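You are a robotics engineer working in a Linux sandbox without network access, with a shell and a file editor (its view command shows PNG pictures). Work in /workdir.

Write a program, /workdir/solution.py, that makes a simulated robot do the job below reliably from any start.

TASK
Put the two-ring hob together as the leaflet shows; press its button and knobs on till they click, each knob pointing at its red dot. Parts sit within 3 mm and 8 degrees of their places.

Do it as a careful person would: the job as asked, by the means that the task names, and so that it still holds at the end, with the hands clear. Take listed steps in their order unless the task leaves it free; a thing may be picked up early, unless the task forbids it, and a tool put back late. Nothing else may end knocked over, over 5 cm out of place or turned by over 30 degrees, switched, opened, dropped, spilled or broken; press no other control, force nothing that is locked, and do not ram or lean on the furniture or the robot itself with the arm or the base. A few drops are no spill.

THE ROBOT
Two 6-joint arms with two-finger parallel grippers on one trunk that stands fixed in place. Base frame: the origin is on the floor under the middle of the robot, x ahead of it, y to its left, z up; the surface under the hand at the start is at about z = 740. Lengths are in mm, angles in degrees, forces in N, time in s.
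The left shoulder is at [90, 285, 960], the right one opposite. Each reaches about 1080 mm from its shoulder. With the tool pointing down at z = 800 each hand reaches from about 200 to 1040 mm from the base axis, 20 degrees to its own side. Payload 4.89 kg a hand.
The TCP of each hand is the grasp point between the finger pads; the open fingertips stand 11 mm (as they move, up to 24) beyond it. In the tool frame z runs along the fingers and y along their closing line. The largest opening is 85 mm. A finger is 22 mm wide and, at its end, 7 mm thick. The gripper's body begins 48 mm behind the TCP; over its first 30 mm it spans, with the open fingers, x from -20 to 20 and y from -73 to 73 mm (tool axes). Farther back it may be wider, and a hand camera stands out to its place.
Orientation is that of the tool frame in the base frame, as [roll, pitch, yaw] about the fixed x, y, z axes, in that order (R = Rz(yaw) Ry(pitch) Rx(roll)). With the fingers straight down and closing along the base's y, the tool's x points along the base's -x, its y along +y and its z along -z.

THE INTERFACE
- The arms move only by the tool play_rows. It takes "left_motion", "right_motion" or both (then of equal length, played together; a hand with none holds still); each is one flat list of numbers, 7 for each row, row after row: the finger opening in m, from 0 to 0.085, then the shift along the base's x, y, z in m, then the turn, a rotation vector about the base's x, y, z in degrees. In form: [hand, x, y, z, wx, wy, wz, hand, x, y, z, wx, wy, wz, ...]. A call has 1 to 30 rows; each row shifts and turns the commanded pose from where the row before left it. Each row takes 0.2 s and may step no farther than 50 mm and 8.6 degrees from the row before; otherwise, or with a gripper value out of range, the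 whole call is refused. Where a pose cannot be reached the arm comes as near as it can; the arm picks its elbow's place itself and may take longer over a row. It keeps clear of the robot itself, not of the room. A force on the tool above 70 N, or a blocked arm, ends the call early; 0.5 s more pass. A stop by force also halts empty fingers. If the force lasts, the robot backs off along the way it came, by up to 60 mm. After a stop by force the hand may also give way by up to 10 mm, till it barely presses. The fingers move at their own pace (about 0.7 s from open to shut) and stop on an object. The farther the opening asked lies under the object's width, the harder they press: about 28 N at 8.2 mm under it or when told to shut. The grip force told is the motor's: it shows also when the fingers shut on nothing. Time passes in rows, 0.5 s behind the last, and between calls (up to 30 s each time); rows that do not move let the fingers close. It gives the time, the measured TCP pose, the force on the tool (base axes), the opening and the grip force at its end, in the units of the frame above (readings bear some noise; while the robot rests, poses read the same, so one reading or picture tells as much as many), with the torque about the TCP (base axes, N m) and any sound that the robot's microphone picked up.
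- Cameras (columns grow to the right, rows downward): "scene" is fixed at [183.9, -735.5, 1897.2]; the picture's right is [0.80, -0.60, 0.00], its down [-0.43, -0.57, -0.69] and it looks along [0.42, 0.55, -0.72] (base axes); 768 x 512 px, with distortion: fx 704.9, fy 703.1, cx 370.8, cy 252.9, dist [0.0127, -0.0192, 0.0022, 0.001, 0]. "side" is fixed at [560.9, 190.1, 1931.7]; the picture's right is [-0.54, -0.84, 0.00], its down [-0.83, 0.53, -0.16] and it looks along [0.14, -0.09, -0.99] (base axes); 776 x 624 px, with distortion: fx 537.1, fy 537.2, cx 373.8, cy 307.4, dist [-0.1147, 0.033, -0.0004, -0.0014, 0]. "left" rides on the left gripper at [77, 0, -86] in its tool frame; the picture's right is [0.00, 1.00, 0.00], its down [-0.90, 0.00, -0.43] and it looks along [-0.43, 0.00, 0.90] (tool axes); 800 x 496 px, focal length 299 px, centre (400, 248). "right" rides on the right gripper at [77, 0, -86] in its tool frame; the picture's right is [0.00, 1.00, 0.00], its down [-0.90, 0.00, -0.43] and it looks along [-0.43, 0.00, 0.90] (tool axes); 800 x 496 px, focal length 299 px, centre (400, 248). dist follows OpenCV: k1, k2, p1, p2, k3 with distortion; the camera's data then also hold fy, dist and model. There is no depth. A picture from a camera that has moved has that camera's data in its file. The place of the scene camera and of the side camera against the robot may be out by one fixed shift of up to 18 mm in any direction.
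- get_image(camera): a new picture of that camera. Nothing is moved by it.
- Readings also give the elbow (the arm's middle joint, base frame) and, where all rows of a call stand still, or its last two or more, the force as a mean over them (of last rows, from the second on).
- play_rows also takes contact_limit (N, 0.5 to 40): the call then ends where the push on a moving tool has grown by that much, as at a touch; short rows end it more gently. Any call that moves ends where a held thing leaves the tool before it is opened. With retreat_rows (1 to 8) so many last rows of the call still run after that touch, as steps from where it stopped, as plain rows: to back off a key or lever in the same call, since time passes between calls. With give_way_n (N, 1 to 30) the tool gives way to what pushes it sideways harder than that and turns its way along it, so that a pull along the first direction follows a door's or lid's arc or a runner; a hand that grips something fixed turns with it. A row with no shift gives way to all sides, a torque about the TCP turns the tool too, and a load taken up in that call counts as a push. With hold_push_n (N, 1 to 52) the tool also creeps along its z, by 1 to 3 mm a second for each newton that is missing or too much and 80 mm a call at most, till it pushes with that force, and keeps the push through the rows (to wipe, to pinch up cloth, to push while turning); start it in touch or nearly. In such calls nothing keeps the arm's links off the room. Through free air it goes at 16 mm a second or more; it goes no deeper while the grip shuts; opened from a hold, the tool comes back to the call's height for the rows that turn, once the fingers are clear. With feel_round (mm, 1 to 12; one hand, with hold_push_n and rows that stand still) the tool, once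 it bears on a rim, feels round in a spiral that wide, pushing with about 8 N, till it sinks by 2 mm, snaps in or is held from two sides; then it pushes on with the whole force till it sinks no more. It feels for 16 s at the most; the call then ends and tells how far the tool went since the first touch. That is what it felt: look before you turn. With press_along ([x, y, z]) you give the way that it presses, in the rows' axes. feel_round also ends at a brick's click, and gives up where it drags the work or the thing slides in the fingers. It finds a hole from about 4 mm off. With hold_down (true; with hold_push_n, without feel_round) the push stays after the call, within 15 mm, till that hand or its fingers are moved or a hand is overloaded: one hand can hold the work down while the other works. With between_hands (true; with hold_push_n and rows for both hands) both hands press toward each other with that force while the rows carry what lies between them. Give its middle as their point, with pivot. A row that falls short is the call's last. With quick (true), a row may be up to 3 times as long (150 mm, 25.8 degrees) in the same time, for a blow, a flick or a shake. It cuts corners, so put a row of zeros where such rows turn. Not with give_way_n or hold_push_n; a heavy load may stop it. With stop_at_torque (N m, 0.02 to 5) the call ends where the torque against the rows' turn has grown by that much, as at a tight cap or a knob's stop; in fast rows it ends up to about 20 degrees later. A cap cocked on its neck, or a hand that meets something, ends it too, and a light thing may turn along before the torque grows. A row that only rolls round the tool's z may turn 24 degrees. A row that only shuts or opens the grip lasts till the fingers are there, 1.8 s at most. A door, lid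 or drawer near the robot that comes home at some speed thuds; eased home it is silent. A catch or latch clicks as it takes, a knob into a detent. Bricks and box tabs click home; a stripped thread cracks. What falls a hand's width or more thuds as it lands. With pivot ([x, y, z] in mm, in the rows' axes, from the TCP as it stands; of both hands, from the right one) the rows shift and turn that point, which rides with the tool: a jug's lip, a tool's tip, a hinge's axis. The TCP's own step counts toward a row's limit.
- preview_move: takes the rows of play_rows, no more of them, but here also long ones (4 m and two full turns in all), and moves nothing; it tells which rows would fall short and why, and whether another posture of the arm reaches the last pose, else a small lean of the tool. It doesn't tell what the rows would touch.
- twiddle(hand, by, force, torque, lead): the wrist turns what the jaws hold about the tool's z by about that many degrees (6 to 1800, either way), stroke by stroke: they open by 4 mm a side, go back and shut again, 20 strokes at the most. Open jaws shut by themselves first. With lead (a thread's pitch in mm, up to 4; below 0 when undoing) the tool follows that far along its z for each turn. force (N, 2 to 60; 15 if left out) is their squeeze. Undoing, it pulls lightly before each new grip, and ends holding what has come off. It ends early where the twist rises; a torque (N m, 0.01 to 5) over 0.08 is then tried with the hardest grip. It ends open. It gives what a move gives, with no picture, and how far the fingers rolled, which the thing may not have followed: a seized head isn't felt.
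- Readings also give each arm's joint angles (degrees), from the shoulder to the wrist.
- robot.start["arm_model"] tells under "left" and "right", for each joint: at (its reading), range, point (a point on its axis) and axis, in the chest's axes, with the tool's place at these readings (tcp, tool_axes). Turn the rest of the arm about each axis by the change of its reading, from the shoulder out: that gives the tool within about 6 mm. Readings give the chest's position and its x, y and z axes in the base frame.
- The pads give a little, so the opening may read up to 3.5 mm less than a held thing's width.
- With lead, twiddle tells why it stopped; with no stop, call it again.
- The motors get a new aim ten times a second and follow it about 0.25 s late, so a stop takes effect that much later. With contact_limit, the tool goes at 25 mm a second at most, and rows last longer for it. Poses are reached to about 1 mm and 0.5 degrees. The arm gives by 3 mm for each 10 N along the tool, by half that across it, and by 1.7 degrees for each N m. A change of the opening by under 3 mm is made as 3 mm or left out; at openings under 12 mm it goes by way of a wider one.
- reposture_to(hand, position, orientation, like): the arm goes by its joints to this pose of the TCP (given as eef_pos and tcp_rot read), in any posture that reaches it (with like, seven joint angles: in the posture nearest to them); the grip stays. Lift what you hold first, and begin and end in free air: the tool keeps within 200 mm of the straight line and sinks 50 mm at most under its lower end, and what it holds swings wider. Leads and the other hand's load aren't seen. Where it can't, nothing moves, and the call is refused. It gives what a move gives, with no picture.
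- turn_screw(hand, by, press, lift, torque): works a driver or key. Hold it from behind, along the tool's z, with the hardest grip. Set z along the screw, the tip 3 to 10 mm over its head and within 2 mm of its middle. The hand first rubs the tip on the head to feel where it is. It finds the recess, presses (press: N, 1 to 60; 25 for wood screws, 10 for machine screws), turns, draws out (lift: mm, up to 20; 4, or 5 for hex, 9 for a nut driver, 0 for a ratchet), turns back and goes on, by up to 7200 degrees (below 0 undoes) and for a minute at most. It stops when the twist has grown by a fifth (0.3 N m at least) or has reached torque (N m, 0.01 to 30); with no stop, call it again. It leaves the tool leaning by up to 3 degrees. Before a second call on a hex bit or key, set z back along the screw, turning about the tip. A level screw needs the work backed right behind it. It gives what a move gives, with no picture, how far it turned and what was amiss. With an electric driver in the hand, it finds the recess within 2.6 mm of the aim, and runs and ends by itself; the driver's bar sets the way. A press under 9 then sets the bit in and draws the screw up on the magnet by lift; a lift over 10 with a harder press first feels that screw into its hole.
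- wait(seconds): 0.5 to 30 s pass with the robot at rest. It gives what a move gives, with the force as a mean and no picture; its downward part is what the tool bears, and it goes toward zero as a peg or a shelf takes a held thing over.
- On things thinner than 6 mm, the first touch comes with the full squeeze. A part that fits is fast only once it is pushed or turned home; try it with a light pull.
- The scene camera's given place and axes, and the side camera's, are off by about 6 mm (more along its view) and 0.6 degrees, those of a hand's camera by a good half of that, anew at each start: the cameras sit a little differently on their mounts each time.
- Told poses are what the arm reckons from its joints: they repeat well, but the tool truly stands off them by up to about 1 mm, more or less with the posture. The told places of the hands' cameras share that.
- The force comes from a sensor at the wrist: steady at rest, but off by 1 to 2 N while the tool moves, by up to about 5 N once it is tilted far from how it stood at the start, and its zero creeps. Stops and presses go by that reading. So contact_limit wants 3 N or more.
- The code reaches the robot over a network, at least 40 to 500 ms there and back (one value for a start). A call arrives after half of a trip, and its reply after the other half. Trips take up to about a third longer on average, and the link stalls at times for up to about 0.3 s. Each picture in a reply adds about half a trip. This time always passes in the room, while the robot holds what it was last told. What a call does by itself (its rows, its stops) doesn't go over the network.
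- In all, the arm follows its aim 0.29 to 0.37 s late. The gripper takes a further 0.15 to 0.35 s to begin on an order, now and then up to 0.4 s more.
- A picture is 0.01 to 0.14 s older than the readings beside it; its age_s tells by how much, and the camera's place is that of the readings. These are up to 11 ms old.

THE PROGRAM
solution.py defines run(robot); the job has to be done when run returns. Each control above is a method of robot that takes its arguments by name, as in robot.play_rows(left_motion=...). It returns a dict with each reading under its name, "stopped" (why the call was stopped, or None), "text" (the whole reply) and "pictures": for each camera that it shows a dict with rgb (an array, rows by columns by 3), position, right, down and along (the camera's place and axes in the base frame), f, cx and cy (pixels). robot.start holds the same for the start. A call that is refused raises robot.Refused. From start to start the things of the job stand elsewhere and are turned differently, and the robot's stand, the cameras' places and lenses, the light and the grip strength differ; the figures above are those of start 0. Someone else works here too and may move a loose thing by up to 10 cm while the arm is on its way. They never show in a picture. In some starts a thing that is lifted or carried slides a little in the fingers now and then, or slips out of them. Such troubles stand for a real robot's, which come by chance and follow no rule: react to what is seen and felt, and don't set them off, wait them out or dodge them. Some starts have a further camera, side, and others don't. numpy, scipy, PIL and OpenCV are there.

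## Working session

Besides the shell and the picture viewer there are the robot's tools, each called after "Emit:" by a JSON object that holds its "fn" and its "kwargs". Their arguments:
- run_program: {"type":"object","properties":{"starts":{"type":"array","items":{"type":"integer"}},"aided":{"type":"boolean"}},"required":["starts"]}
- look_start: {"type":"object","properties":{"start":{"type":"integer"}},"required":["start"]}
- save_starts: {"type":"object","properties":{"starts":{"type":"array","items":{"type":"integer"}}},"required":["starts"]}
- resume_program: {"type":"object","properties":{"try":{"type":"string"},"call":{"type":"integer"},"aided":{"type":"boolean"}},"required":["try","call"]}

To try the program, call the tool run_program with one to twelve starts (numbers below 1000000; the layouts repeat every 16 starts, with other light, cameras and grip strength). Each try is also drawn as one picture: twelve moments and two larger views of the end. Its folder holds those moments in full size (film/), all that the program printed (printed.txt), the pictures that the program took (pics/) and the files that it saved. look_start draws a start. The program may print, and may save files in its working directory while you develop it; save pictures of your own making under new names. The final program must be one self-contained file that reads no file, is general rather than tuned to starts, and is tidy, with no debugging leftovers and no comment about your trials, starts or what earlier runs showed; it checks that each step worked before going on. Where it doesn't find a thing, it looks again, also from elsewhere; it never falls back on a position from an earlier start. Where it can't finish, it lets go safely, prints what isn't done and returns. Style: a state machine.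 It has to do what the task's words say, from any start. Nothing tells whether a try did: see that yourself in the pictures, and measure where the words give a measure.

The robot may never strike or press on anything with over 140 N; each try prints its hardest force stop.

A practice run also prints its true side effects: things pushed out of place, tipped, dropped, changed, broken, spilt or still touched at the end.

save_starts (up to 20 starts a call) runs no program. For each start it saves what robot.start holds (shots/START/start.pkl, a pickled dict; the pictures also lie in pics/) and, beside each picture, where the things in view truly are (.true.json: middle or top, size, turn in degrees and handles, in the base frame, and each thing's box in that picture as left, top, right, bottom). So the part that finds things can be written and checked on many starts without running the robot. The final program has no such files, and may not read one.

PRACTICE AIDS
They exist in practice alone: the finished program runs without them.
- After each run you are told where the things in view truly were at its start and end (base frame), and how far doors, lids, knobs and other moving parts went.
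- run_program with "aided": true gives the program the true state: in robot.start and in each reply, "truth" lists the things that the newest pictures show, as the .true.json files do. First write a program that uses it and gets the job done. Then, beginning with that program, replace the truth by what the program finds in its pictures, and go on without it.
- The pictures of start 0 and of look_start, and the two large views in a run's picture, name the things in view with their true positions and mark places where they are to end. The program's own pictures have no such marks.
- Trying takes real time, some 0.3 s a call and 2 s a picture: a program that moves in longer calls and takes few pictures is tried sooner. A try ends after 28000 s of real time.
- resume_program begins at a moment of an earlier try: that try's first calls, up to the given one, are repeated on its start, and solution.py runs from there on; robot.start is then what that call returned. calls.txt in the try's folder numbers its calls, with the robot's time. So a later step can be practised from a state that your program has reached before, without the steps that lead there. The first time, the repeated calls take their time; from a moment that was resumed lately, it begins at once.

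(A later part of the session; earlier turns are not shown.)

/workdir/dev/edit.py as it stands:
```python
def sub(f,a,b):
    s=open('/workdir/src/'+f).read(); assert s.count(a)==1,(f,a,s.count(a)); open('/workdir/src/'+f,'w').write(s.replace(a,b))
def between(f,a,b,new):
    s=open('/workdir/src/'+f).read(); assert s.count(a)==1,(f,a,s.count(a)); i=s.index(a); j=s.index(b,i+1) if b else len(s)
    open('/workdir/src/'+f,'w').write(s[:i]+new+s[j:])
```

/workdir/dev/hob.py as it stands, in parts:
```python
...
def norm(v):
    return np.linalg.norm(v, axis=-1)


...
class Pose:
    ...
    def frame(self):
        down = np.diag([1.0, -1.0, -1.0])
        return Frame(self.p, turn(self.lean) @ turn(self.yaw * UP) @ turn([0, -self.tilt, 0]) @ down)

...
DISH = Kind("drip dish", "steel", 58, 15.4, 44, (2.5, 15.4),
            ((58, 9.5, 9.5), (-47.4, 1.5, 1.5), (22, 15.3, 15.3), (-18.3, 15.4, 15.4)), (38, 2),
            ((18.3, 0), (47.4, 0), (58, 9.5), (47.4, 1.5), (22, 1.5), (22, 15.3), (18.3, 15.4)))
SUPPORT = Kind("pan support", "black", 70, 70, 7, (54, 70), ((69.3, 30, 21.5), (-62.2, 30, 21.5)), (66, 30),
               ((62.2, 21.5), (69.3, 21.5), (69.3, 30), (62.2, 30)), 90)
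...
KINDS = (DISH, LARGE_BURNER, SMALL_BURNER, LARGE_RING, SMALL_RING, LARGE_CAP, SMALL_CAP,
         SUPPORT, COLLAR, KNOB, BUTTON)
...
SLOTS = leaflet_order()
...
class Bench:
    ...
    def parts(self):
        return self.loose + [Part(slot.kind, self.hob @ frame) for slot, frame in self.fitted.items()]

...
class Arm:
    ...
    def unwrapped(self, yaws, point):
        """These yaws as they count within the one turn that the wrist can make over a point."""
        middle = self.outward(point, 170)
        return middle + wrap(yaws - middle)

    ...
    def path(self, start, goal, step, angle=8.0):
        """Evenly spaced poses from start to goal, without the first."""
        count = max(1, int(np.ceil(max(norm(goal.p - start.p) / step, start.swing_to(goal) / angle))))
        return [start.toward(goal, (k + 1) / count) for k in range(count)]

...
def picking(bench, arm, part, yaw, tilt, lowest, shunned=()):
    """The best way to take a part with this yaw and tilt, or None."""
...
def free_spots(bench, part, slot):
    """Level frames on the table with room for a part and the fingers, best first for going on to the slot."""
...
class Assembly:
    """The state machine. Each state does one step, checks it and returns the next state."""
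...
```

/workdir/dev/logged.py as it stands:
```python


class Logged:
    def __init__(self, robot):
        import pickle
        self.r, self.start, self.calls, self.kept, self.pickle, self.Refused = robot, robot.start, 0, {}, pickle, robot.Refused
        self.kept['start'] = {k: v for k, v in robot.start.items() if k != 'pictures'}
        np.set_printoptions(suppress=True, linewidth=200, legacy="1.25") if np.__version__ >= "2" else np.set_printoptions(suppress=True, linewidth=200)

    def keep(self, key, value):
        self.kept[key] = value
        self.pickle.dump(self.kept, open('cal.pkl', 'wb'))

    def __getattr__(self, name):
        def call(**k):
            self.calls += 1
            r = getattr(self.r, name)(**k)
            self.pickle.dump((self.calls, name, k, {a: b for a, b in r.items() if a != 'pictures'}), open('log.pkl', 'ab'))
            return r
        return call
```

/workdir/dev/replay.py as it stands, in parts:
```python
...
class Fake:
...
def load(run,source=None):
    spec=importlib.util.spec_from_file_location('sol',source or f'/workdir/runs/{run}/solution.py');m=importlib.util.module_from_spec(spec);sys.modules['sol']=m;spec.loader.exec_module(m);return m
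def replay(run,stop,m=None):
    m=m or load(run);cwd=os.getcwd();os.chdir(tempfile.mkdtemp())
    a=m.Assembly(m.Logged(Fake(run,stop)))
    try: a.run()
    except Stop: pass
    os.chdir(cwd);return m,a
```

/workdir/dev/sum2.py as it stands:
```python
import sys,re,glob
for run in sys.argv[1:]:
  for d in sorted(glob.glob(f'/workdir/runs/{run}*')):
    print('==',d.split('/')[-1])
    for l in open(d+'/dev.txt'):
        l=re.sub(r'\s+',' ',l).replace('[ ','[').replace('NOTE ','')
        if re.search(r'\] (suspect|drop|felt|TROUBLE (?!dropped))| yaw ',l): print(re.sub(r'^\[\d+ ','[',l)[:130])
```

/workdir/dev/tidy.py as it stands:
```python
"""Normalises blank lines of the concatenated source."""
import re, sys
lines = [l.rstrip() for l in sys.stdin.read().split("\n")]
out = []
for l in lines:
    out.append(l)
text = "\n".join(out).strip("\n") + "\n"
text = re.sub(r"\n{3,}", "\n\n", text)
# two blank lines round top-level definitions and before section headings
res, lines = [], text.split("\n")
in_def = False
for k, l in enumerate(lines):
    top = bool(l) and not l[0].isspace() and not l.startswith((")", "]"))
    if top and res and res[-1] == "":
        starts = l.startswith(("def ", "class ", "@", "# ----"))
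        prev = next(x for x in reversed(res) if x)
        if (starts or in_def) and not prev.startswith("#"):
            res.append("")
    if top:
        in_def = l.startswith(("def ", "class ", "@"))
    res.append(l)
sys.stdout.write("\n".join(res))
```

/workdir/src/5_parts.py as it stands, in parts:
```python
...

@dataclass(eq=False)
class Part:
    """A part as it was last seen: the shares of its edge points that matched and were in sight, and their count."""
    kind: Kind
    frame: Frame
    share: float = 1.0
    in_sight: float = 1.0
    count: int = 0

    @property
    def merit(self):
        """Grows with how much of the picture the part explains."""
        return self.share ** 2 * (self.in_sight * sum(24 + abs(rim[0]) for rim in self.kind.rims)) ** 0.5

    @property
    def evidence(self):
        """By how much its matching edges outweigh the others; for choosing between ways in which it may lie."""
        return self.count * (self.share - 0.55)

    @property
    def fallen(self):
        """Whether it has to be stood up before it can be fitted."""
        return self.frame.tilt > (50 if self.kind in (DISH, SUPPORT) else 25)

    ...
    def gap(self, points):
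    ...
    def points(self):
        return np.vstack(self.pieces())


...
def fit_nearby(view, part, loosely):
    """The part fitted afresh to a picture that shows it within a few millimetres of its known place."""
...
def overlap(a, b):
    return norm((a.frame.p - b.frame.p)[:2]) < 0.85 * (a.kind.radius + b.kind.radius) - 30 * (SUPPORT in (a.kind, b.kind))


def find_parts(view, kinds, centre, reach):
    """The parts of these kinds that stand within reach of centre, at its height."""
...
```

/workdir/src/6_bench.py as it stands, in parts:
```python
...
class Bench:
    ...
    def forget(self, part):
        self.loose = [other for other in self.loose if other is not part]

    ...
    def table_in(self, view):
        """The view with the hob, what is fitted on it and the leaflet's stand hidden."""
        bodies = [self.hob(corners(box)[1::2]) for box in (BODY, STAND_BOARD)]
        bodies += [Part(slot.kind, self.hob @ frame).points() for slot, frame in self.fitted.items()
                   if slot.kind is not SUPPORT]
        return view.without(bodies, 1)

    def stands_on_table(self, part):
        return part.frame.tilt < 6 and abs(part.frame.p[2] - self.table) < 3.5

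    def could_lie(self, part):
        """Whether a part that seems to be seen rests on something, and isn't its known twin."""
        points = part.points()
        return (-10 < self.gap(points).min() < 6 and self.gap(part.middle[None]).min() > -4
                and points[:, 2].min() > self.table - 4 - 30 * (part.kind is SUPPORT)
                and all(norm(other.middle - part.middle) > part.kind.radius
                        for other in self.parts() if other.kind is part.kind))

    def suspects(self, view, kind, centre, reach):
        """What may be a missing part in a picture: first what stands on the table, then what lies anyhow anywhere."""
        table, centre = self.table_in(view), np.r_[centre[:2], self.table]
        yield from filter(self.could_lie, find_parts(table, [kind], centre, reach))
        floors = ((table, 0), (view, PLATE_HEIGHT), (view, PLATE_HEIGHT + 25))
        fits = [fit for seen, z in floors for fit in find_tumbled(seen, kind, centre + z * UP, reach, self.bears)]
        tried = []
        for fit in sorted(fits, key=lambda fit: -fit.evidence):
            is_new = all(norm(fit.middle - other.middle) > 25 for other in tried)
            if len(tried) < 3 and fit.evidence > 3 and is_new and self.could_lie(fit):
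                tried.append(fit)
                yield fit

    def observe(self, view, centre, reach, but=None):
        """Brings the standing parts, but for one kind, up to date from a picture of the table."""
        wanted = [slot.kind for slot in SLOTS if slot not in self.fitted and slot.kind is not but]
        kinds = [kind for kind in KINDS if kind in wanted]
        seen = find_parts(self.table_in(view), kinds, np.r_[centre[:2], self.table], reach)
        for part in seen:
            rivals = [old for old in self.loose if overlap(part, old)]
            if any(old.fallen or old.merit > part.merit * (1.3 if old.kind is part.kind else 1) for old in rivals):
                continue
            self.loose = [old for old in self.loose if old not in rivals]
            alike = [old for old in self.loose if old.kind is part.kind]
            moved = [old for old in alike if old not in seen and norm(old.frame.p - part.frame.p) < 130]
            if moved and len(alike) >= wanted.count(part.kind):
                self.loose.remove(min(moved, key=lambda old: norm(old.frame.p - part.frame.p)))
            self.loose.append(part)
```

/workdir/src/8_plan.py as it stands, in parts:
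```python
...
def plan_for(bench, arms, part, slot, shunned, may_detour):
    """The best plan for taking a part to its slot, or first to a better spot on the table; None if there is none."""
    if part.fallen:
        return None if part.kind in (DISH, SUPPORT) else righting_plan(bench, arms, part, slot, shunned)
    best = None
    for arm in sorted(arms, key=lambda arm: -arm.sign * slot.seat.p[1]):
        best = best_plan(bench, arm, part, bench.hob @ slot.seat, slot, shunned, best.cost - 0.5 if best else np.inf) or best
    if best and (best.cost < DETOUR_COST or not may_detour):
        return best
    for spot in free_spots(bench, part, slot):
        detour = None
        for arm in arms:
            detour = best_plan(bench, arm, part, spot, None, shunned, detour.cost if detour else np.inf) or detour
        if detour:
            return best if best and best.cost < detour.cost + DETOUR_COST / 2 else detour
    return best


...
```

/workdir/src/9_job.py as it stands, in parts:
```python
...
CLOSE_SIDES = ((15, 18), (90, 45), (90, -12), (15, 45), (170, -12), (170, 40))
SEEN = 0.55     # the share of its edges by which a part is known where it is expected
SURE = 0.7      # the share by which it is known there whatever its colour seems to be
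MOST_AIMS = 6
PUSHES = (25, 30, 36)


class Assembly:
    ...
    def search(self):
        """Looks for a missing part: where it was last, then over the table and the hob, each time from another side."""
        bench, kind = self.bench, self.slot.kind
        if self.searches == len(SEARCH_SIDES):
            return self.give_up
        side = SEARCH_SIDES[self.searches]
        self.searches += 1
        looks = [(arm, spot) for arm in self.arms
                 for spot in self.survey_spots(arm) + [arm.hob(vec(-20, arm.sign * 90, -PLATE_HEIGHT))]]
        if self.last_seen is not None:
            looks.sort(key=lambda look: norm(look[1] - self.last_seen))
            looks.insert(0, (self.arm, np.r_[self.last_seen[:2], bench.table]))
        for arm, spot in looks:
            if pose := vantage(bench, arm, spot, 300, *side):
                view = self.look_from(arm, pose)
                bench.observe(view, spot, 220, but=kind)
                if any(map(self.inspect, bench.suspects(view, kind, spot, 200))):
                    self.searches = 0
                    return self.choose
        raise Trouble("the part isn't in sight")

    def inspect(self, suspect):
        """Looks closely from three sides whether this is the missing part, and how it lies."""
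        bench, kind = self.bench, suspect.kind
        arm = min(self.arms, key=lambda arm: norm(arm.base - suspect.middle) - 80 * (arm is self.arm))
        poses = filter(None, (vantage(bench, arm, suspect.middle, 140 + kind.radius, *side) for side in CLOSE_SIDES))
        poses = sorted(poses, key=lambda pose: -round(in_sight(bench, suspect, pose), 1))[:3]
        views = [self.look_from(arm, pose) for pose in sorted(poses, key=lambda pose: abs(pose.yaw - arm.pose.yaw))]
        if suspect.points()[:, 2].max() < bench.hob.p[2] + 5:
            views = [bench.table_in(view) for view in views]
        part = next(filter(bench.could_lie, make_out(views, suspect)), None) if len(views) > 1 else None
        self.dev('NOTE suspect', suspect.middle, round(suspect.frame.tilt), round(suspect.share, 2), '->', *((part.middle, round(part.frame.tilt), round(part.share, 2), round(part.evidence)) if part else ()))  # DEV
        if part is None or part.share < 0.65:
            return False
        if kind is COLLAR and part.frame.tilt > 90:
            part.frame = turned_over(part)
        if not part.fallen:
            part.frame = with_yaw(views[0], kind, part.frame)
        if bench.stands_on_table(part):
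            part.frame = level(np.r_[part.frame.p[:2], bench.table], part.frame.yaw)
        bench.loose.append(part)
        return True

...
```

Emit:
{"fn": "run_program", "kwargs": {"starts": [1,8,11]}}

```text
start 1: the program ran to its end; ended at 1314 s after 467 calls; force stops 0; side effects: none; picture: runs/022_start1/film.png
truly, at the start (base frame, mm): drip dish middle [778.0, 448.0, 747.0], turned -116.0 degrees; large burner middle [1069.0, -294.0, 753.0], turned 81.0 degrees; large flame ring middle [871.0, 248.0, 747.0], turned -89.0 degrees; large burner cap middle [734.0, -291.0, 747.0], turned -79.0 degrees; pan support middle [973.0, 390.0, 775.0], turned 38.0 degrees; knob collar middle [753.0, 299.0, 744.0], turned -73.0 degrees; drip dish middle [751.0, -415.0, 747.0], turned 110.0 degrees; small burner middle [947.0, 250.0, 753.0], turned -99.0 degrees; small flame ring middle [900.0, -251.0, 747.0], turned 47.0 degrees; small burner cap middle [753.0, 190.0, 747.0], turned 42.0 degrees; pan support middle [931.0, -373.0, 775.0], turned -93.0 degrees; knob collar middle [751.0, -139.0, 744.0], turned 12.0 degrees; gas knob middle [713.0, 58.0, 754.0], turned 130.0 degrees; gas knob middle [698.0, -58.0, 754.0], turned 115.0 degrees; igniter button middle [774.0, 64.0, 748.0], turned -75.0 degrees
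truly, at the end (base frame, mm): drip dish middle [938.0, 102.0, 817.0], turned -136.0 degrees; large burner middle [1069.0, -294.0, 753.0], turned 81.0 degrees; large flame ring middle [868.0, 248.0, 747.0], turned -83.0 degrees; large burner cap middle [727.0, -285.0, 747.0], turned -58.0 degrees; pan support middle [938.0, 102.0, 837.0], turned 0.0 degrees; knob collar middle [753.0, 299.0, 744.0], turned -73.0 degrees; drip dish middle [795.0, -362.0, 747.0], turned 111.0 degrees; small burner middle [954.0, 229.0, 753.0], turned -110.0 degrees; small flame ring middle [878.0, -231.0, 747.0], turned 103.0 degrees; small burner cap middle [753.0, 190.0, 747.0], turned 42.0 degrees; pan support middle [938.0, -397.0, 775.0], turned 89.0 degrees; knob collar middle [751.0, -139.0, 744.0], turned 12.0 degrees; gas knob middle [713.0, 58.0, 754.0], turned 130.0 degrees; gas knob middle [698.0, -58.0, 754.0], turned 115.0 degrees; igniter button middle [774.0, 64.0, 748.0], turned -75.0 degrees
left drip dish: dropped
left drip dish: dropped
right drip dish: dropped
right drip dish: no grasp of the part is free
right drip dish: no grasp of the part is free
right drip dish: no grasp of the part is free
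right drip dish: no grasp of the part is free
right drip dish: no grasp of the part is free
right drip dish: the part isn't in sight
left pan support: dropped
left pan support: dropped
right pan support: dropped
right pan support: the part isn't in sight
Not done: large burner, small burner, large flame ring, small flame ring, large cap, small cap, left knob collar, right knob collar, left knob, right knob, igniter button

start 8: the program ran to its end; ended at 1242 s after 487 calls; force stops 0; side effects: none; picture: runs/022_start8/film.png
truly, at the start (base frame, mm): drip dish middle [637.0, 327.0, 747.0], turned 31.0 degrees; large burner middle [915.0, -349.0, 753.0], turned -62.0 degrees; large flame ring middle [578.0, 149.0, 747.0], turned 69.0 degrees; large burner cap middle [674.0, -340.0, 747.0], turned 13.0 degrees; pan support middle [998.0, 304.0, 775.0], turned -97.0 degrees; knob collar middle [721.0, 158.0, 744.0], turned -117.0 degrees; drip dish middle [750.0, -476.0, 747.0], turned -78.0 degrees; small burner middle [917.0, 173.0, 753.0], turned 99.0 degrees; small flame ring middle [596.0, -223.0, 747.0], turned 10.0 degrees; small burner cap middle [830.0, 195.0, 747.0], turned 53.0 degrees; pan support middle [941.0, -500.0, 775.0], turned -113.0 degrees; knob collar middle [615.0, -440.0, 744.0], turned 100.0 degrees; gas knob middle [610.0, 50.0, 754.0], turned 128.0 degrees; gas knob middle [637.0, -142.0, 754.0], turned 64.0 degrees; igniter button middle [664.0, 46.0, 748.0], turned 174.0 degrees; two-ring hob middle [821.0, -95.0, 786.0], turned -90.0 degrees
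truly, at the end (base frame, mm): drip dish middle [838.0, 1.0, 817.0], turned 18.0 degrees; large burner middle [927.0, -367.0, 756.0], turned -70.0 degrees; large flame ring middle [578.0, 149.0, 747.0], turned 69.0 degrees; large burner cap middle [674.0, -340.0, 747.0], turned 13.0 degrees; pan support middle [824.0, 261.0, 775.0], turned 102.0 degrees; knob collar middle [721.0, 158.0, 744.0], turned -117.0 degrees; drip dish middle [807.0, -343.0, 748.0], turned -77.0 degrees; small burner middle [941.0, 234.0, 754.0], turned 107.0 degrees; small flame ring middle [596.0, -223.0, 747.0], turned 10.0 degrees; small burner cap middle [830.0, 195.0, 747.0], turned 53.0 degrees; pan support middle [857.0, -329.0, 805.0], turned -82.0 degrees; knob collar middle [615.0, -440.0, 744.0], turned 100.0 degrees; gas knob middle [610.0, 50.0, 754.0], turned 128.0 degrees; gas knob middle [637.0, -142.0, 754.0], turned 64.0 degrees; igniter button middle [664.0, 46.0, 748.0], turned 174.0 degrees; spray face middle [780.0, 630.0, 833.0], turned -90.0 degrees
left drip dish: dropped
left drip dish: dropped
right drip dish: dropped
right drip dish: no grasp of the part is free
right drip dish: no grasp of the part is free
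right drip dish: no grasp of the part is free
right drip dish: no grasp of the part is free
right drip dish: no grasp of the part is free
right drip dish: no grasp of the part is free
left pan support: dropped
left pan support: the part isn't in sight
right pan support: dropped
right pan support: the part isn't in sight
Not done: large burner, small burner, large flame ring, small flame ring, large cap, small cap, left knob collar, right knob collar, left knob, right knob, igniter button

start 11: the program ran to its end; ended at 1053 s after 421 calls; force stops 0; side effects: none; picture: runs/022_start11/film.png
truly, at the start (base frame, mm): drip dish middle [597.0, 369.0, 747.0], turned -173.0 degrees; large burner middle [795.0, -361.0, 753.0], turned -100.0 degrees; large flame ring middle [774.0, 155.0, 747.0], turned -6.0 degrees; large burner cap middle [515.0, -365.0, 747.0], turned -21.0 degrees; pan support middle [845.0, 297.0, 775.0], turned -91.0 degrees; knob collar middle [539.0, -42.0, 744.0], turned -108.0 degrees; drip dish middle [612.0, -521.0, 747.0], turned 162.0 degrees; small burner middle [670.0, 180.0, 753.0], turned -149.0 degrees; small flame ring middle [656.0, -394.0, 747.0], turned 18.0 degrees; small burner cap middle [518.0, 43.0, 747.0], turned 122.0 degrees; pan support middle [781.0, -493.0, 775.0], turned 100.0 degrees; knob collar middle [558.0, -203.0, 744.0], turned -78.0 degrees; gas knob middle [475.0, -102.0, 754.0], turned 28.0 degrees; gas knob middle [497.0, -184.0, 754.0], turned 87.0 degrees; igniter button middle [556.0, -127.0, 748.0], turned 106.0 degrees; two-ring hob middle [722.0, -95.0, 786.0], turned -90.0 degrees
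truly, at the end (base frame, mm): drip dish middle [655.0, 241.0, 747.0], turned 177.0 degrees; large burner middle [795.0, -361.0, 753.0], turned -100.0 degrees; large flame ring middle [774.0, 158.0, 747.0], turned -9.0 degrees; large burner cap middle [515.0, -365.0, 747.0], turned -21.0 degrees; pan support middle [784.0, 87.0, 807.0], turned -86.0 degrees; knob collar middle [539.0, -42.0, 744.0], turned -108.0 degrees; drip dish middle [738.0, 2.0, 817.0], turned -163.0 degrees; small burner middle [698.0, 147.0, 754.0], turned -155.0 degrees; small flame ring middle [656.0, -394.0, 747.0], turned 18.0 degrees; small burner cap middle [518.0, 43.0, 747.0], turned 122.0 degrees; pan support middle [738.0, -190.0, 837.0], turned 90.0 degrees; knob collar middle [558.0, -203.0, 744.0], turned -78.0 degrees; gas knob middle [475.0, -102.0, 754.0], turned 28.0 degrees; gas knob middle [497.0, -184.0, 754.0], turned 87.0 degrees; igniter button middle [556.0, -127.0, 748.0], turned 106.0 degrees; spray face middle [680.0, 630.0, 833.0], turned -90.0 degrees
left drip dish: dropped
left drip dish: the left arm stopped in row 6 (left hand): the held thing left the tool; the commanded pose is now the measured one
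left drip dish: dropped
right drip dish: no grasp of the part is free
right drip dish: no grasp of the part is free
right drip dish: no grasp of the part is free
right drip dish: no grasp of the part is free
right drip dish: no grasp of the part is free
right drip dish: no grasp of the part is free
right drip dish: no grasp of the part is free
left pan support: dropped
left pan support: dropped
left pan support: the part isn't in sight
right pan support: dropped
right pan support: dropped
Not done: large burner, small burner, large flame ring, small flame ring, large cap, small cap, left knob collar, right knob collar, left knob, right knob, igniter button
```

```bash
cd /workdir && python3 dev/sum2.py 022 | cut -c1-120; grep -h GAVE runs/022*/dev.txt
```

```text
== 022_start1
[#55] left drip dish left yaw -40.0 -60.0 tilt 10 10 cost 0.69 
[#69] drop at [-94.2 303.5 63.5] 1.42 
[#84] suspect [843.1 310.1 757.5] 9 0.93 -> [842.9 309.8 757.6] 9 0.97 447 
[#84] left drip dish left yaw -50.0 -60.0 tilt 10 10 cost 0.97 
[#96] drop at [-6.5 111.2 67.9] 1.65 
[#111] suspect [929.8 119.2 834. ] 18 0.99 -> [929.5 119.3 834. ] 18 0.96 423 
[#111] left drip dish left yaw -60.0 -60.0 tilt 10 10 cost 1.52 
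[#132] right drip dish right yaw 40.0 60.0 tilt 10 10 cost 0.68 
[#146] drop at [-151.8 -358.1 22. ] 1.06 
[#163] suspect [794. -362.6 754.4] 11 0.57 -> [795.3 -362.4 750.1] 0 0.91 369 
[#163] TROUBLE no grasp of the part is free 
[#180] suspect [795.6 -362.9 750.3] 1 0.86 -> [795.3 -362.6 750.1] 1 0.89 351 
[#180] TROUBLE no grasp of the part is free 
[#193] suspect [795.5 -364.4 752.4] 168 0.57 -> [795.3 -362.6 750.3] 1 0.89 353 
[#193] TROUBLE no grasp of the part is free 
[#208] suspect [794.5 -362.6 752.1] 8 0.59 -> [795.3 -362.5 750.1] 0 0.9 358 
[#208] TROUBLE no grasp of the part is free 
[#223] suspect [794.7 -361.6 756.3] 8 0.57 -> [795.6 -361.9 754.9] 5 0.49 -59 
[#232] suspect [672.9 -433.5 794.4] 109 0.58 -> [651.8 -415.6 797.9] 89 0.33 -75 
[#244] suspect [795.7 -362.9 750.2] 1 0.88 -> [795.3 -362.7 750.3] 1 0.89 344 
[#244] TROUBLE no grasp of the part is free 
[#268] suspect [1071.5 -197.7 868.4] 90 0.59 -> [1053.4 -183.8 871.5] 82 0.27 -124 
[#285] suspect [782.7 58.9 796.7] 110 0.59 -> [793. 56.6 796.7] 104 0.5 -20 
[#298] suspect [1031.8 129.2 863.1] 57 0.66 -> [988.2 130. 866.4] 119 0.34 -88 
[#312] suspect [973.6 480. 790.7] 114 0.67 -> [985.9 488.9 795.4] 98 0.33 -99 
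[#317] TROUBLE the part isn't in sight 
[#317] left pan support left yaw -6.8 -44.9 tilt 10 10 cost 0.5 
[#328] drop at [25. 387.2 1.9] 6.97 
[#343] suspect [940.9 398. 766.4] 0 0.89 -> [940.9 398.1 766.7] 0 0.79 368 
[#343] left pan support left yaw -14.8 -44.9 tilt 10 10 cost 0.36 
[#354] drop at [9.7 308.6 47.4] 4.19 
[#369] suspect [922.3 301.1 767.5] 2 0.81 -> [922.1 301.4 768.1] 2 0.81 406 
[#369] left pan support left yaw -18.59 -44.9 tilt 10 10 cost 3.74 
[#390] right pan support right yaw 42.15 45.1 tilt 10 10 cost 0.27 
[#404] drop at [-9.4 -230. 34.9] 6.33 
[#419] suspect [935.8 -371.7 804.9] 62 0.61 -> [936.4 -370.2 804.1] 59 0.43 -97 
[#428] suspect [838.2 -348.6 806.8] 78 0.57 -> [819.3 -369.5 803.5] 65 0.42 -109 
[#441] suspect [955.6 45.8 880.8] 75 0.59 -> [953.2 46.4 880.7] 77 0.43 -100 
[#464] TROUBLE the part isn't in sight 
== 022_start11
[#52] left drip dish left yaw -70.0 -100.0 tilt 0 0 cost 0.25 
[#66] drop at [-80.9 308.5 28. ] 1.71 
[#81] suspect [656.4 218.5 763.7] 19 0.93 -> [656.4 219. 764.5] 19 0.95 411 
[#81] left drip dish left yaw -80.0 -90.0 tilt 0 0 cost 2.68 
[#90] TROUBLE the left arm stopped in row 6 (left hand): the held thing left the tool; the commanded pose is now the mea
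[#103] suspect [655.3 240.2 749.4] 0 0.96 -> [654.8 240.2 749.6] 0 0.94 409 
[#103] left drip dish right yaw 50.0 90.0 tilt 0 0 cost 0.21 
[#116] drop at [-128.5 -428.3 27. ] 7.2 
[#131] suspect [610.6 -521.2 749.6] 0 0.94 -> [610.5 -521. 750.1] 0 0.92 383 
[#131] left drip dish right yaw 20.0 60.0 tilt 0 0 cost 0.36 
[#151] TROUBLE no grasp of the part is free 
[#166] suspect [655.3 243.4 749.6] 0 0.97 -> [654.7 240.2 749.4] 1 0.89 349 
[#166] TROUBLE no grasp of the part is free 
[#179] suspect [655.1 240.2 749.4] 0 0.96 -> [655.1 240. 749.1] 0 0.95 411 
[#179] TROUBLE no grasp of the part is free 
[#192] suspect [655.2 240.4 749.4] 0 0.93 -> [654.8 240.1 749.5] 0 0.93 400 
[#192] TROUBLE no grasp of the part is free 
[#205] suspect [655.3 240.5 749.4] 0 0.97 -> [654.9 240. 749.3] 0 0.95 412 
[#205] TROUBLE no grasp of the part is free 
[#218] suspect [655.4 240.6 749.4] 0 0.95 -> [654.9 240.1 749.1] 0 0.94 410 
[#218] TROUBLE no grasp of the part is free 
[#231] suspect [655.3 240.1 749.4] 0 0.96 -> [654.8 240.1 749.5] 0 0.95 414 
[#231] TROUBLE no grasp of the part is free 
[#231] left pan support left yaw -45.94 -44.9 tilt 10 10 cost 0.38 
[#242] drop at [112.3 378.7 9.3] 6.75 
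[#257] suspect [845.6 282.6 765.7] 0 0.98 -> [845.4 282.4 765.7] 0 0.85 469 
[#257] left pan support left yaw -228.62 -224.9 tilt 10 10 cost 1.08 
[#269] drop at [34.4 176.9 30.3] 2.62 
[#290] suspect [910.1 149.6 903.1] 79 0.58 -> [886.5 110.5 901. ] 60 0.36 -181 
[#302] suspect [685. 248.2 811. ] 59 0.58 -> [688.1 250.5 806. ] 61 0.39 -130 
[#319] suspect [748.5 -53.6 879.6] 86 0.65 -> [753.6 -18.8 875.8] 56 0.41 -135 
[#333] suspect [630.2 230.7 806.2] 63 0.57 -> [631.8 231.5 805.6] 65 0.41 -117 
[#345] TROUBLE the part isn't in sight 
[#346] right pan support right yaw 54.84 45.1 tilt 10 10 cost 0.38 
[#357] drop at [42.4 -400.1 5.1] 0.53 
[#372] suspect [763.5 -514.3 765.8] 0 0.93 -> [763.5 -514. 766. ] 0 0.8 389 
[#372] right pan support right yaw 49.61 45.1 tilt 10 10 cost 0.36 
[#383] drop at [18.8 -353.4 31.2] 0.8 
[#398] suspect [757.8 -457. 765.8] 0 0.99 -> [758. -456.7 766.1] 0 0.82 417 
[#398] right pan support right yaw 52.55 45.1 tilt 10 10 cost 1.44 
== 022_start8
[#54] left drip dish left yaw -70.0 -90.0 tilt 0 0 cost 0.2 
[#67] drop at [-10.7 117.3 47.9] 5.73 
[#82] suspect [826.5 23.8 832.6] 17 0.98 -> [826.4 24. 832.6] 17 0.95 421 
[#82] left drip dish left yaw -80.0 -80.0 tilt 0 0 cost 0.87 
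[#94] drop at [-6.3 107.5 31.7] 18.87 
[#109] suspect [830.3 16. 833.3] 18 0.97 -> [830.3 16.1 833.5] 18 0.95 414 
[#109] left drip dish left yaw -120.0 -120.0 tilt 0 0 cost 1.13 
[#129] right drip dish right yaw 60.0 80.0 tilt 0 0 cost 0.22 
[#144] drop at [-33.7 -205.1 65.4] 0.94 
[#159] suspect [803.5 -342.4 751.7] 4 0.69 -> [803.8 -342.7 750.8] 0 0.92 378 
[#159] TROUBLE no grasp of the part is free 
[#172] suspect [803.6 -342.8 750.2] 0 0.87 -> [803.9 -342.7 750.8] 0 0.91 374 
[#172] TROUBLE no grasp of the part is free 
[#184] suspect [803.7 -342. 750.3] 177 0.64 -> [803.7 -342.7 751.1] 0 0.89 347 
[#184] TROUBLE no grasp of the part is free 
[#197] suspect [803.6 -342.4 750.3] 179 0.63 -> [803.8 -342.7 750.5] 0 0.92 386 
[#197] TROUBLE no grasp of the part is free 
[#209] suspect [804. -341.5 750.8] 175 0.63 -> [803.8 -342.8 750.6] 0 0.92 375 
[#209] TROUBLE no grasp of the part is free 
[#221] suspect [804.1 -343. 750.2] 0 0.86 -> [803.8 -342.7 750.8] 0 0.9 356 
[#221] TROUBLE no grasp of the part is free 
[#221] left pan support left yaw -321.72 -315.1 tilt 10 10 cost 1.58 
[#238] drop at [49.5 181.2 77.8] 8.82 
[#256] suspect [817.5 227.1 802.8] 63 0.65 -> [815.2 283.8 801.2] 66 0.55 0 
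[#268] suspect [831.1 21.6 875.6] 54 0.56 -> [826.7 -11. 874.6] 56 0.49 -53 
[#280] suspect [842.3 254. 801.4] 55 0.71 -> [821.2 276.8 796.8] 56 0.57 16 
[#292] suspect [822.5 262.6 780.5] 13 0.62 -> [835.7 242.8 800.5] 54 0.54 -9 
[#304] suspect [913.7 301.1 808.2] 73 0.56 -> [897.9 344.1 805. ] 69 0.43 -79 
[#326] suspect [785.1 250.4 810.8] 83 0.62 -> [784.5 251.5 810. ] 82 0.46 -46 
[#335] suspect [799.4 274.6 805.2] 64 0.6 -> [817.6 241. 801. ] 56 0.49 -48 
[#350] suspect [837.3 -350.8 808.6] 70 0.59 -> [853.4 -384.9 813.3] 75 0.42 -99 
[#365] suspect [772.2 -389.5 814.7] 81 0.67 -> [772.5 -387.2 816.7] 84 0.35 -137 
[#365] TROUBLE the part isn't in sight 
[#366] right pan support right yaw 21.49 44.9 tilt 10 10 cost 0.18 
[#379] drop at [22. -147.1 30.8] 3.12 
[#417] suspect [728.1 -67.5 867.4] 56 0.61 -> [721.4 -108.4 873.1] 65 0.39 -136 
[#426] suspect [596.2 151. 795.5] 55 0.58 -> [572.3 144.7 805. ] 66 0.45 -81 
[#438] suspect [846.2 253.7 802.9] 58 0.6 -> [818.3 291.5 803.6] 74 0.56 9 
[#451] suspect [985.7 122. 902.8] 66 0.57 -> [941.1 84.7 912.2] 78 0.46 -64 
[#463] suspect [822.4 262.5 781. ] 14 0.6 -> [824.5 287.5 808.7] 70 0.57 19 
[#475] suspect [791.5 247.1 809.5] 79 0.7 -> [809.5 236.7 798. ] 56 0.5 -44 
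[#484] suspect [809.6 264.6 799.3] 50 0.61 -> [819.7 275.1 801.4] 59 0.63 65 
[#484] TROUBLE the part isn't in sight 
[937 #317] NOTE GAVE UP
[1308 #465] NOTE GAVE UP
[614 #231] NOTE GAVE UP
[934 #346] NOTE GAVE UP
[518 #221] NOTE GAVE UP
[912 #366] NOTE GAVE UP
[1236 #485] NOTE GAVE UP
```

```bash
cd /workdir/dev && python3 - <<'EOF'
s=open('replay.py').read()
s=s.replace("    a=m.Assembly(m.Logged(Fake(run,stop)))\n","""    fake=Fake(run,stop);cls=getattr(m,'Dropper',None) or getattr(m,'Flipper',None) or m.Assembly
    a=cls(m.Logged(fake))
    if hasattr(m,'SEED'): a.rng=np.random.default_rng(int(abs(fake.start["left_eef_pos"][0]) * 10) + m.SEED)
""")
open('replay.py','w').write(s)
EOF
cat > t38.py <<'EOF'
import replay,itertools,numpy as np,sys
np.set_printoptions(precision=1,suppress=True,linewidth=200)
m=replay.load(sys.argv[1])
old=m.plan_for
def spy(bench,arms,part,slot,shunned,may):
    r=old(bench,arms,part,slot,shunned,may)
    if r is None:
        print('no plan',slot.name,part.frame.p,part.frame.tilt,len(shunned),may)
        for p in bench.parts(): print('   ',p.kind.name,p.frame.p,round(p.frame.tilt),round(p.share,2))
        for arm in arms:
            print(arm.side,[(t,int(y)) for t in (0,10) for y in range(0,360,30) if m.picking(bench,arm,part,arm.unwrapped(y,part.frame.p),t,4)])
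        print(len(m.free_spots(bench,part,slot)))
        raise replay.Stop
    return r
m.plan_for=spy
replay.replay(sys.argv[1],999,m)
EOF
python3 t38.py 022_start11; python3 t38.py 022_start1
```

```text
left drip dish: dropped
left drip dish: the left arm stopped in row 6 (left hand): the held thing left the tool; the commanded pose is now the measured one
no plan left drip dish [654.8 240.2 739.9] 0.0 2 True
    button [ 554.8 -126.9  739.9] 0 1.0
    small burner [670.3 179.  739.9] 0 0.9
    pan support [844.6 295.  739.9] 0 0.98
    knob collar [538.6 -41.  740.1] 0 1.0
    knob collar [ 557.8 -201.7  740.1] 0 1.0
    knob [ 496.4 -183.3  740.1] 0 0.98
    knob [ 474.4 -101.3  740.1] 0 0.96
    large cap [ 514.5 -365.1  740.1] 0 0.98
    pan support [ 782.2 -492.   740.1] 0 1.01
    drip dish [ 613.  -519.6  740.1] 0 0.88
    large burner [ 796.1 -359.4  740.1] 0 0.9
    small flame ring [ 656.5 -392.5  740.1] 0 0.86
    small cap [517.9  42.1 739.9] 0 1.0
    large flame ring [774.1 154.6 739.9] 0 0.91
    drip dish [654.8 240.2 739.9] 0 0.94
left []
right []
4
left drip dish: dropped
left drip dish: dropped
right drip dish: dropped
no plan right drip dish [ 795.3 -362.4  740.1] 0.0 1 True
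    pan support [972.6 390.5 739.8] 1 0.96
    button [773.1  64.7 740.1] 0 0.97
    knob [712.9  58.1 740.1] 0 0.92
    knob [698.  -58.8 740.1] 0 0.79
    pan support [ 930.6 -373.5  739.9] 0 0.95
    large burner [1069.5 -294.1  740.1] 0 0.89
    knob collar [753.2 299.3 740.6] 0 0.99
    large flame ring [871.3 247.9 740.6] 0 1.0
    small burner [947.  249.9 740.6] 0 0.98
    small cap [754.  189.3 740.6] 0 0.92
    knob collar [ 751.1 -139.2  740.1] 0 0.94
    small flame ring [ 899.8 -251.4  740.1] 0 0.9
    large cap [ 726.8 -285.3  740.1] 0 0.92
    large flame ring [ 795.4 -362.3  740.1] 0 0.73
    drip dish [ 795.3 -362.4  740.1] 0 0.91
    drip dish [938.1 101.7 810. ] 0 1.0
left []
right []
2
```

```bash
cd /workdir && python3 - <<'EOF'
import sys; sys.path.insert(0,'dev')
from edit import *
B='6_bench.py'
between(B,'    def observe(self',None,'''    def observe(self, view, centre, reach, but=None):
        """Brings the standing parts, but for one kind, up to date from a picture of the table."""
        wanted = [slot.kind for slot in SLOTS if slot not in self.fitted]
        kinds = [kind for kind in KINDS if kind in wanted]
        seen = find_parts(self.table_in(view), kinds, np.r_[centre[:2], self.table], reach)
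        for part in (part for part in seen if part.kind is not but):
            rivals = [old for old in self.loose if overlap(part, old)]
            if any(old.fallen or old.merit > part.merit * (1.3 if old.kind is part.kind else 1) for old in rivals):
                continue
            self.loose = [old for old in self.loose if old not in rivals]
            alike = [old for old in self.loose if old.kind is part.kind]
            moved = [old for old in alike if old not in seen and norm(old.frame.p - part.frame.p) < 130]
            if moved and len(alike) >= wanted.count(part.kind):
                self.loose.remove(min(moved, key=lambda old: norm(old.frame.p - part.frame.p)))
            self.loose.append(part)

    def forget_vanished(self, view, centre, reach):
        """Forgets the standing parts whose places a picture shows to be empty."""
        table = self.table_in(view)
        for part in self.loose:
            if self.stands_on_table(part) and norm((part.frame.p - centre)[:2]) < reach:
                fit = fit_nearby(table, part, 0)
                if fit.in_sight > 0.9 and fit.share < SEEN:
                    self.forget(part)

    def put(self, part):
        """Enters a part that has just been looked at closely; what it cuts through can't be there any more."""
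        self.loose = [old for old in self.loose if old.gap(part.points()).min() > -3] + [part]


''')
J='9_job.py'
sub(J,'''SEEN = 0.55     # the share of its edges by which a part is known where it is expected
SURE = 0.7      # the share by which it is known there whatever its colour seems to be
''','')
sub('5_parts.py','''@dataclass(eq=False)
class Part:''','''SEEN = 0.55     # the share of its edges by which a part is known where it is expected
SURE = 0.7      # the share by which it is known there whatever its colour seems to be


@dataclass(eq=False)
class Part:''')
sub(J,'''                bench.observe(view, spot, 220, but=kind)
''','''                bench.forget_vanished(view, spot, 220)
                bench.observe(view, spot, 220, but=kind)
''')
sub(J,'''        bench.loose.append(part)
''','''        bench.put(part)
''')
sub(B,'''            if len(tried) < 3 and fit.evidence > 3 and is_new and self.could_lie(fit):''','''            if len(tried) < 3 and fit.evidence > 3 and is_new and not fit.stranded and self.could_lie(fit):''')
sub('5_parts.py','''    @property
    def middle(self):''','''    @property
    def stranded(self):
        """Whether it lies so that the fingers can't stand it up."""
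        return self.fallen and self.kind in (DISH, SUPPORT)

    @property
    def middle(self):''')
sub('8_plan.py',"return None if part.kind in (DISH, SUPPORT) else","return None if part.stranded else")
EOF
cat > dev/cfg.py <<'EOF'


FIRST, SPARED, SHARE, SKEW, SEED, TIMES = KINDS, (), (-2, 0.25), 8, 1, 1
MOST_FAILURES = 6
SEARCH_SIDES = SEARCH_SIDES[:2]
EOF
./build.sh dev/cfg.py dev/exp_drop.py
```

```text
(no output)
```

```bash
cd /workdir; ls; cat build.sh; cat dev/cfg.py; wc -l src/*; ls runs | tail -5
```

```text
__pycache__
build.sh
dev
pics
runs
shots
solution.py
src
src_v1
src_v2
start0
tools_summary.py
v
#!/bin/bash
# ./build.sh -> development build with logging; ./build.sh final -> clean program
cd /workdir; cat src/[0-9]*.py > dev/hob.py
if [ "$1" = final ]; then grep -v '# DEV$' dev/hob.py | cat -s | python3 dev/tidy.py > solution.py; else cat dev/hob.py dev/logged.py "$@" > solution.py; fi
python3 -m py_compile solution.py


FIRST, SPARED, SHARE, SKEW, SEED, TIMES = KINDS, (), (-2, 0.25), 8, 1, 1
MOST_FAILURES = 6
SEARCH_SIDES = SEARCH_SIDES[:2]
  150 src/1_geometry.py
  116 src/2_hob.py
   50 src/3_gripper.py
  244 src/4_view.py
  257 src/5_parts.py
   76 src/5_tumbled.py
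  116 src/6_bench.py
  152 src/7_arm.py
  225 src/8_plan.py
  452 src/9_job.py
 1838 total
021_start11
021_start8
022_start1
022_start11
022_start8
```

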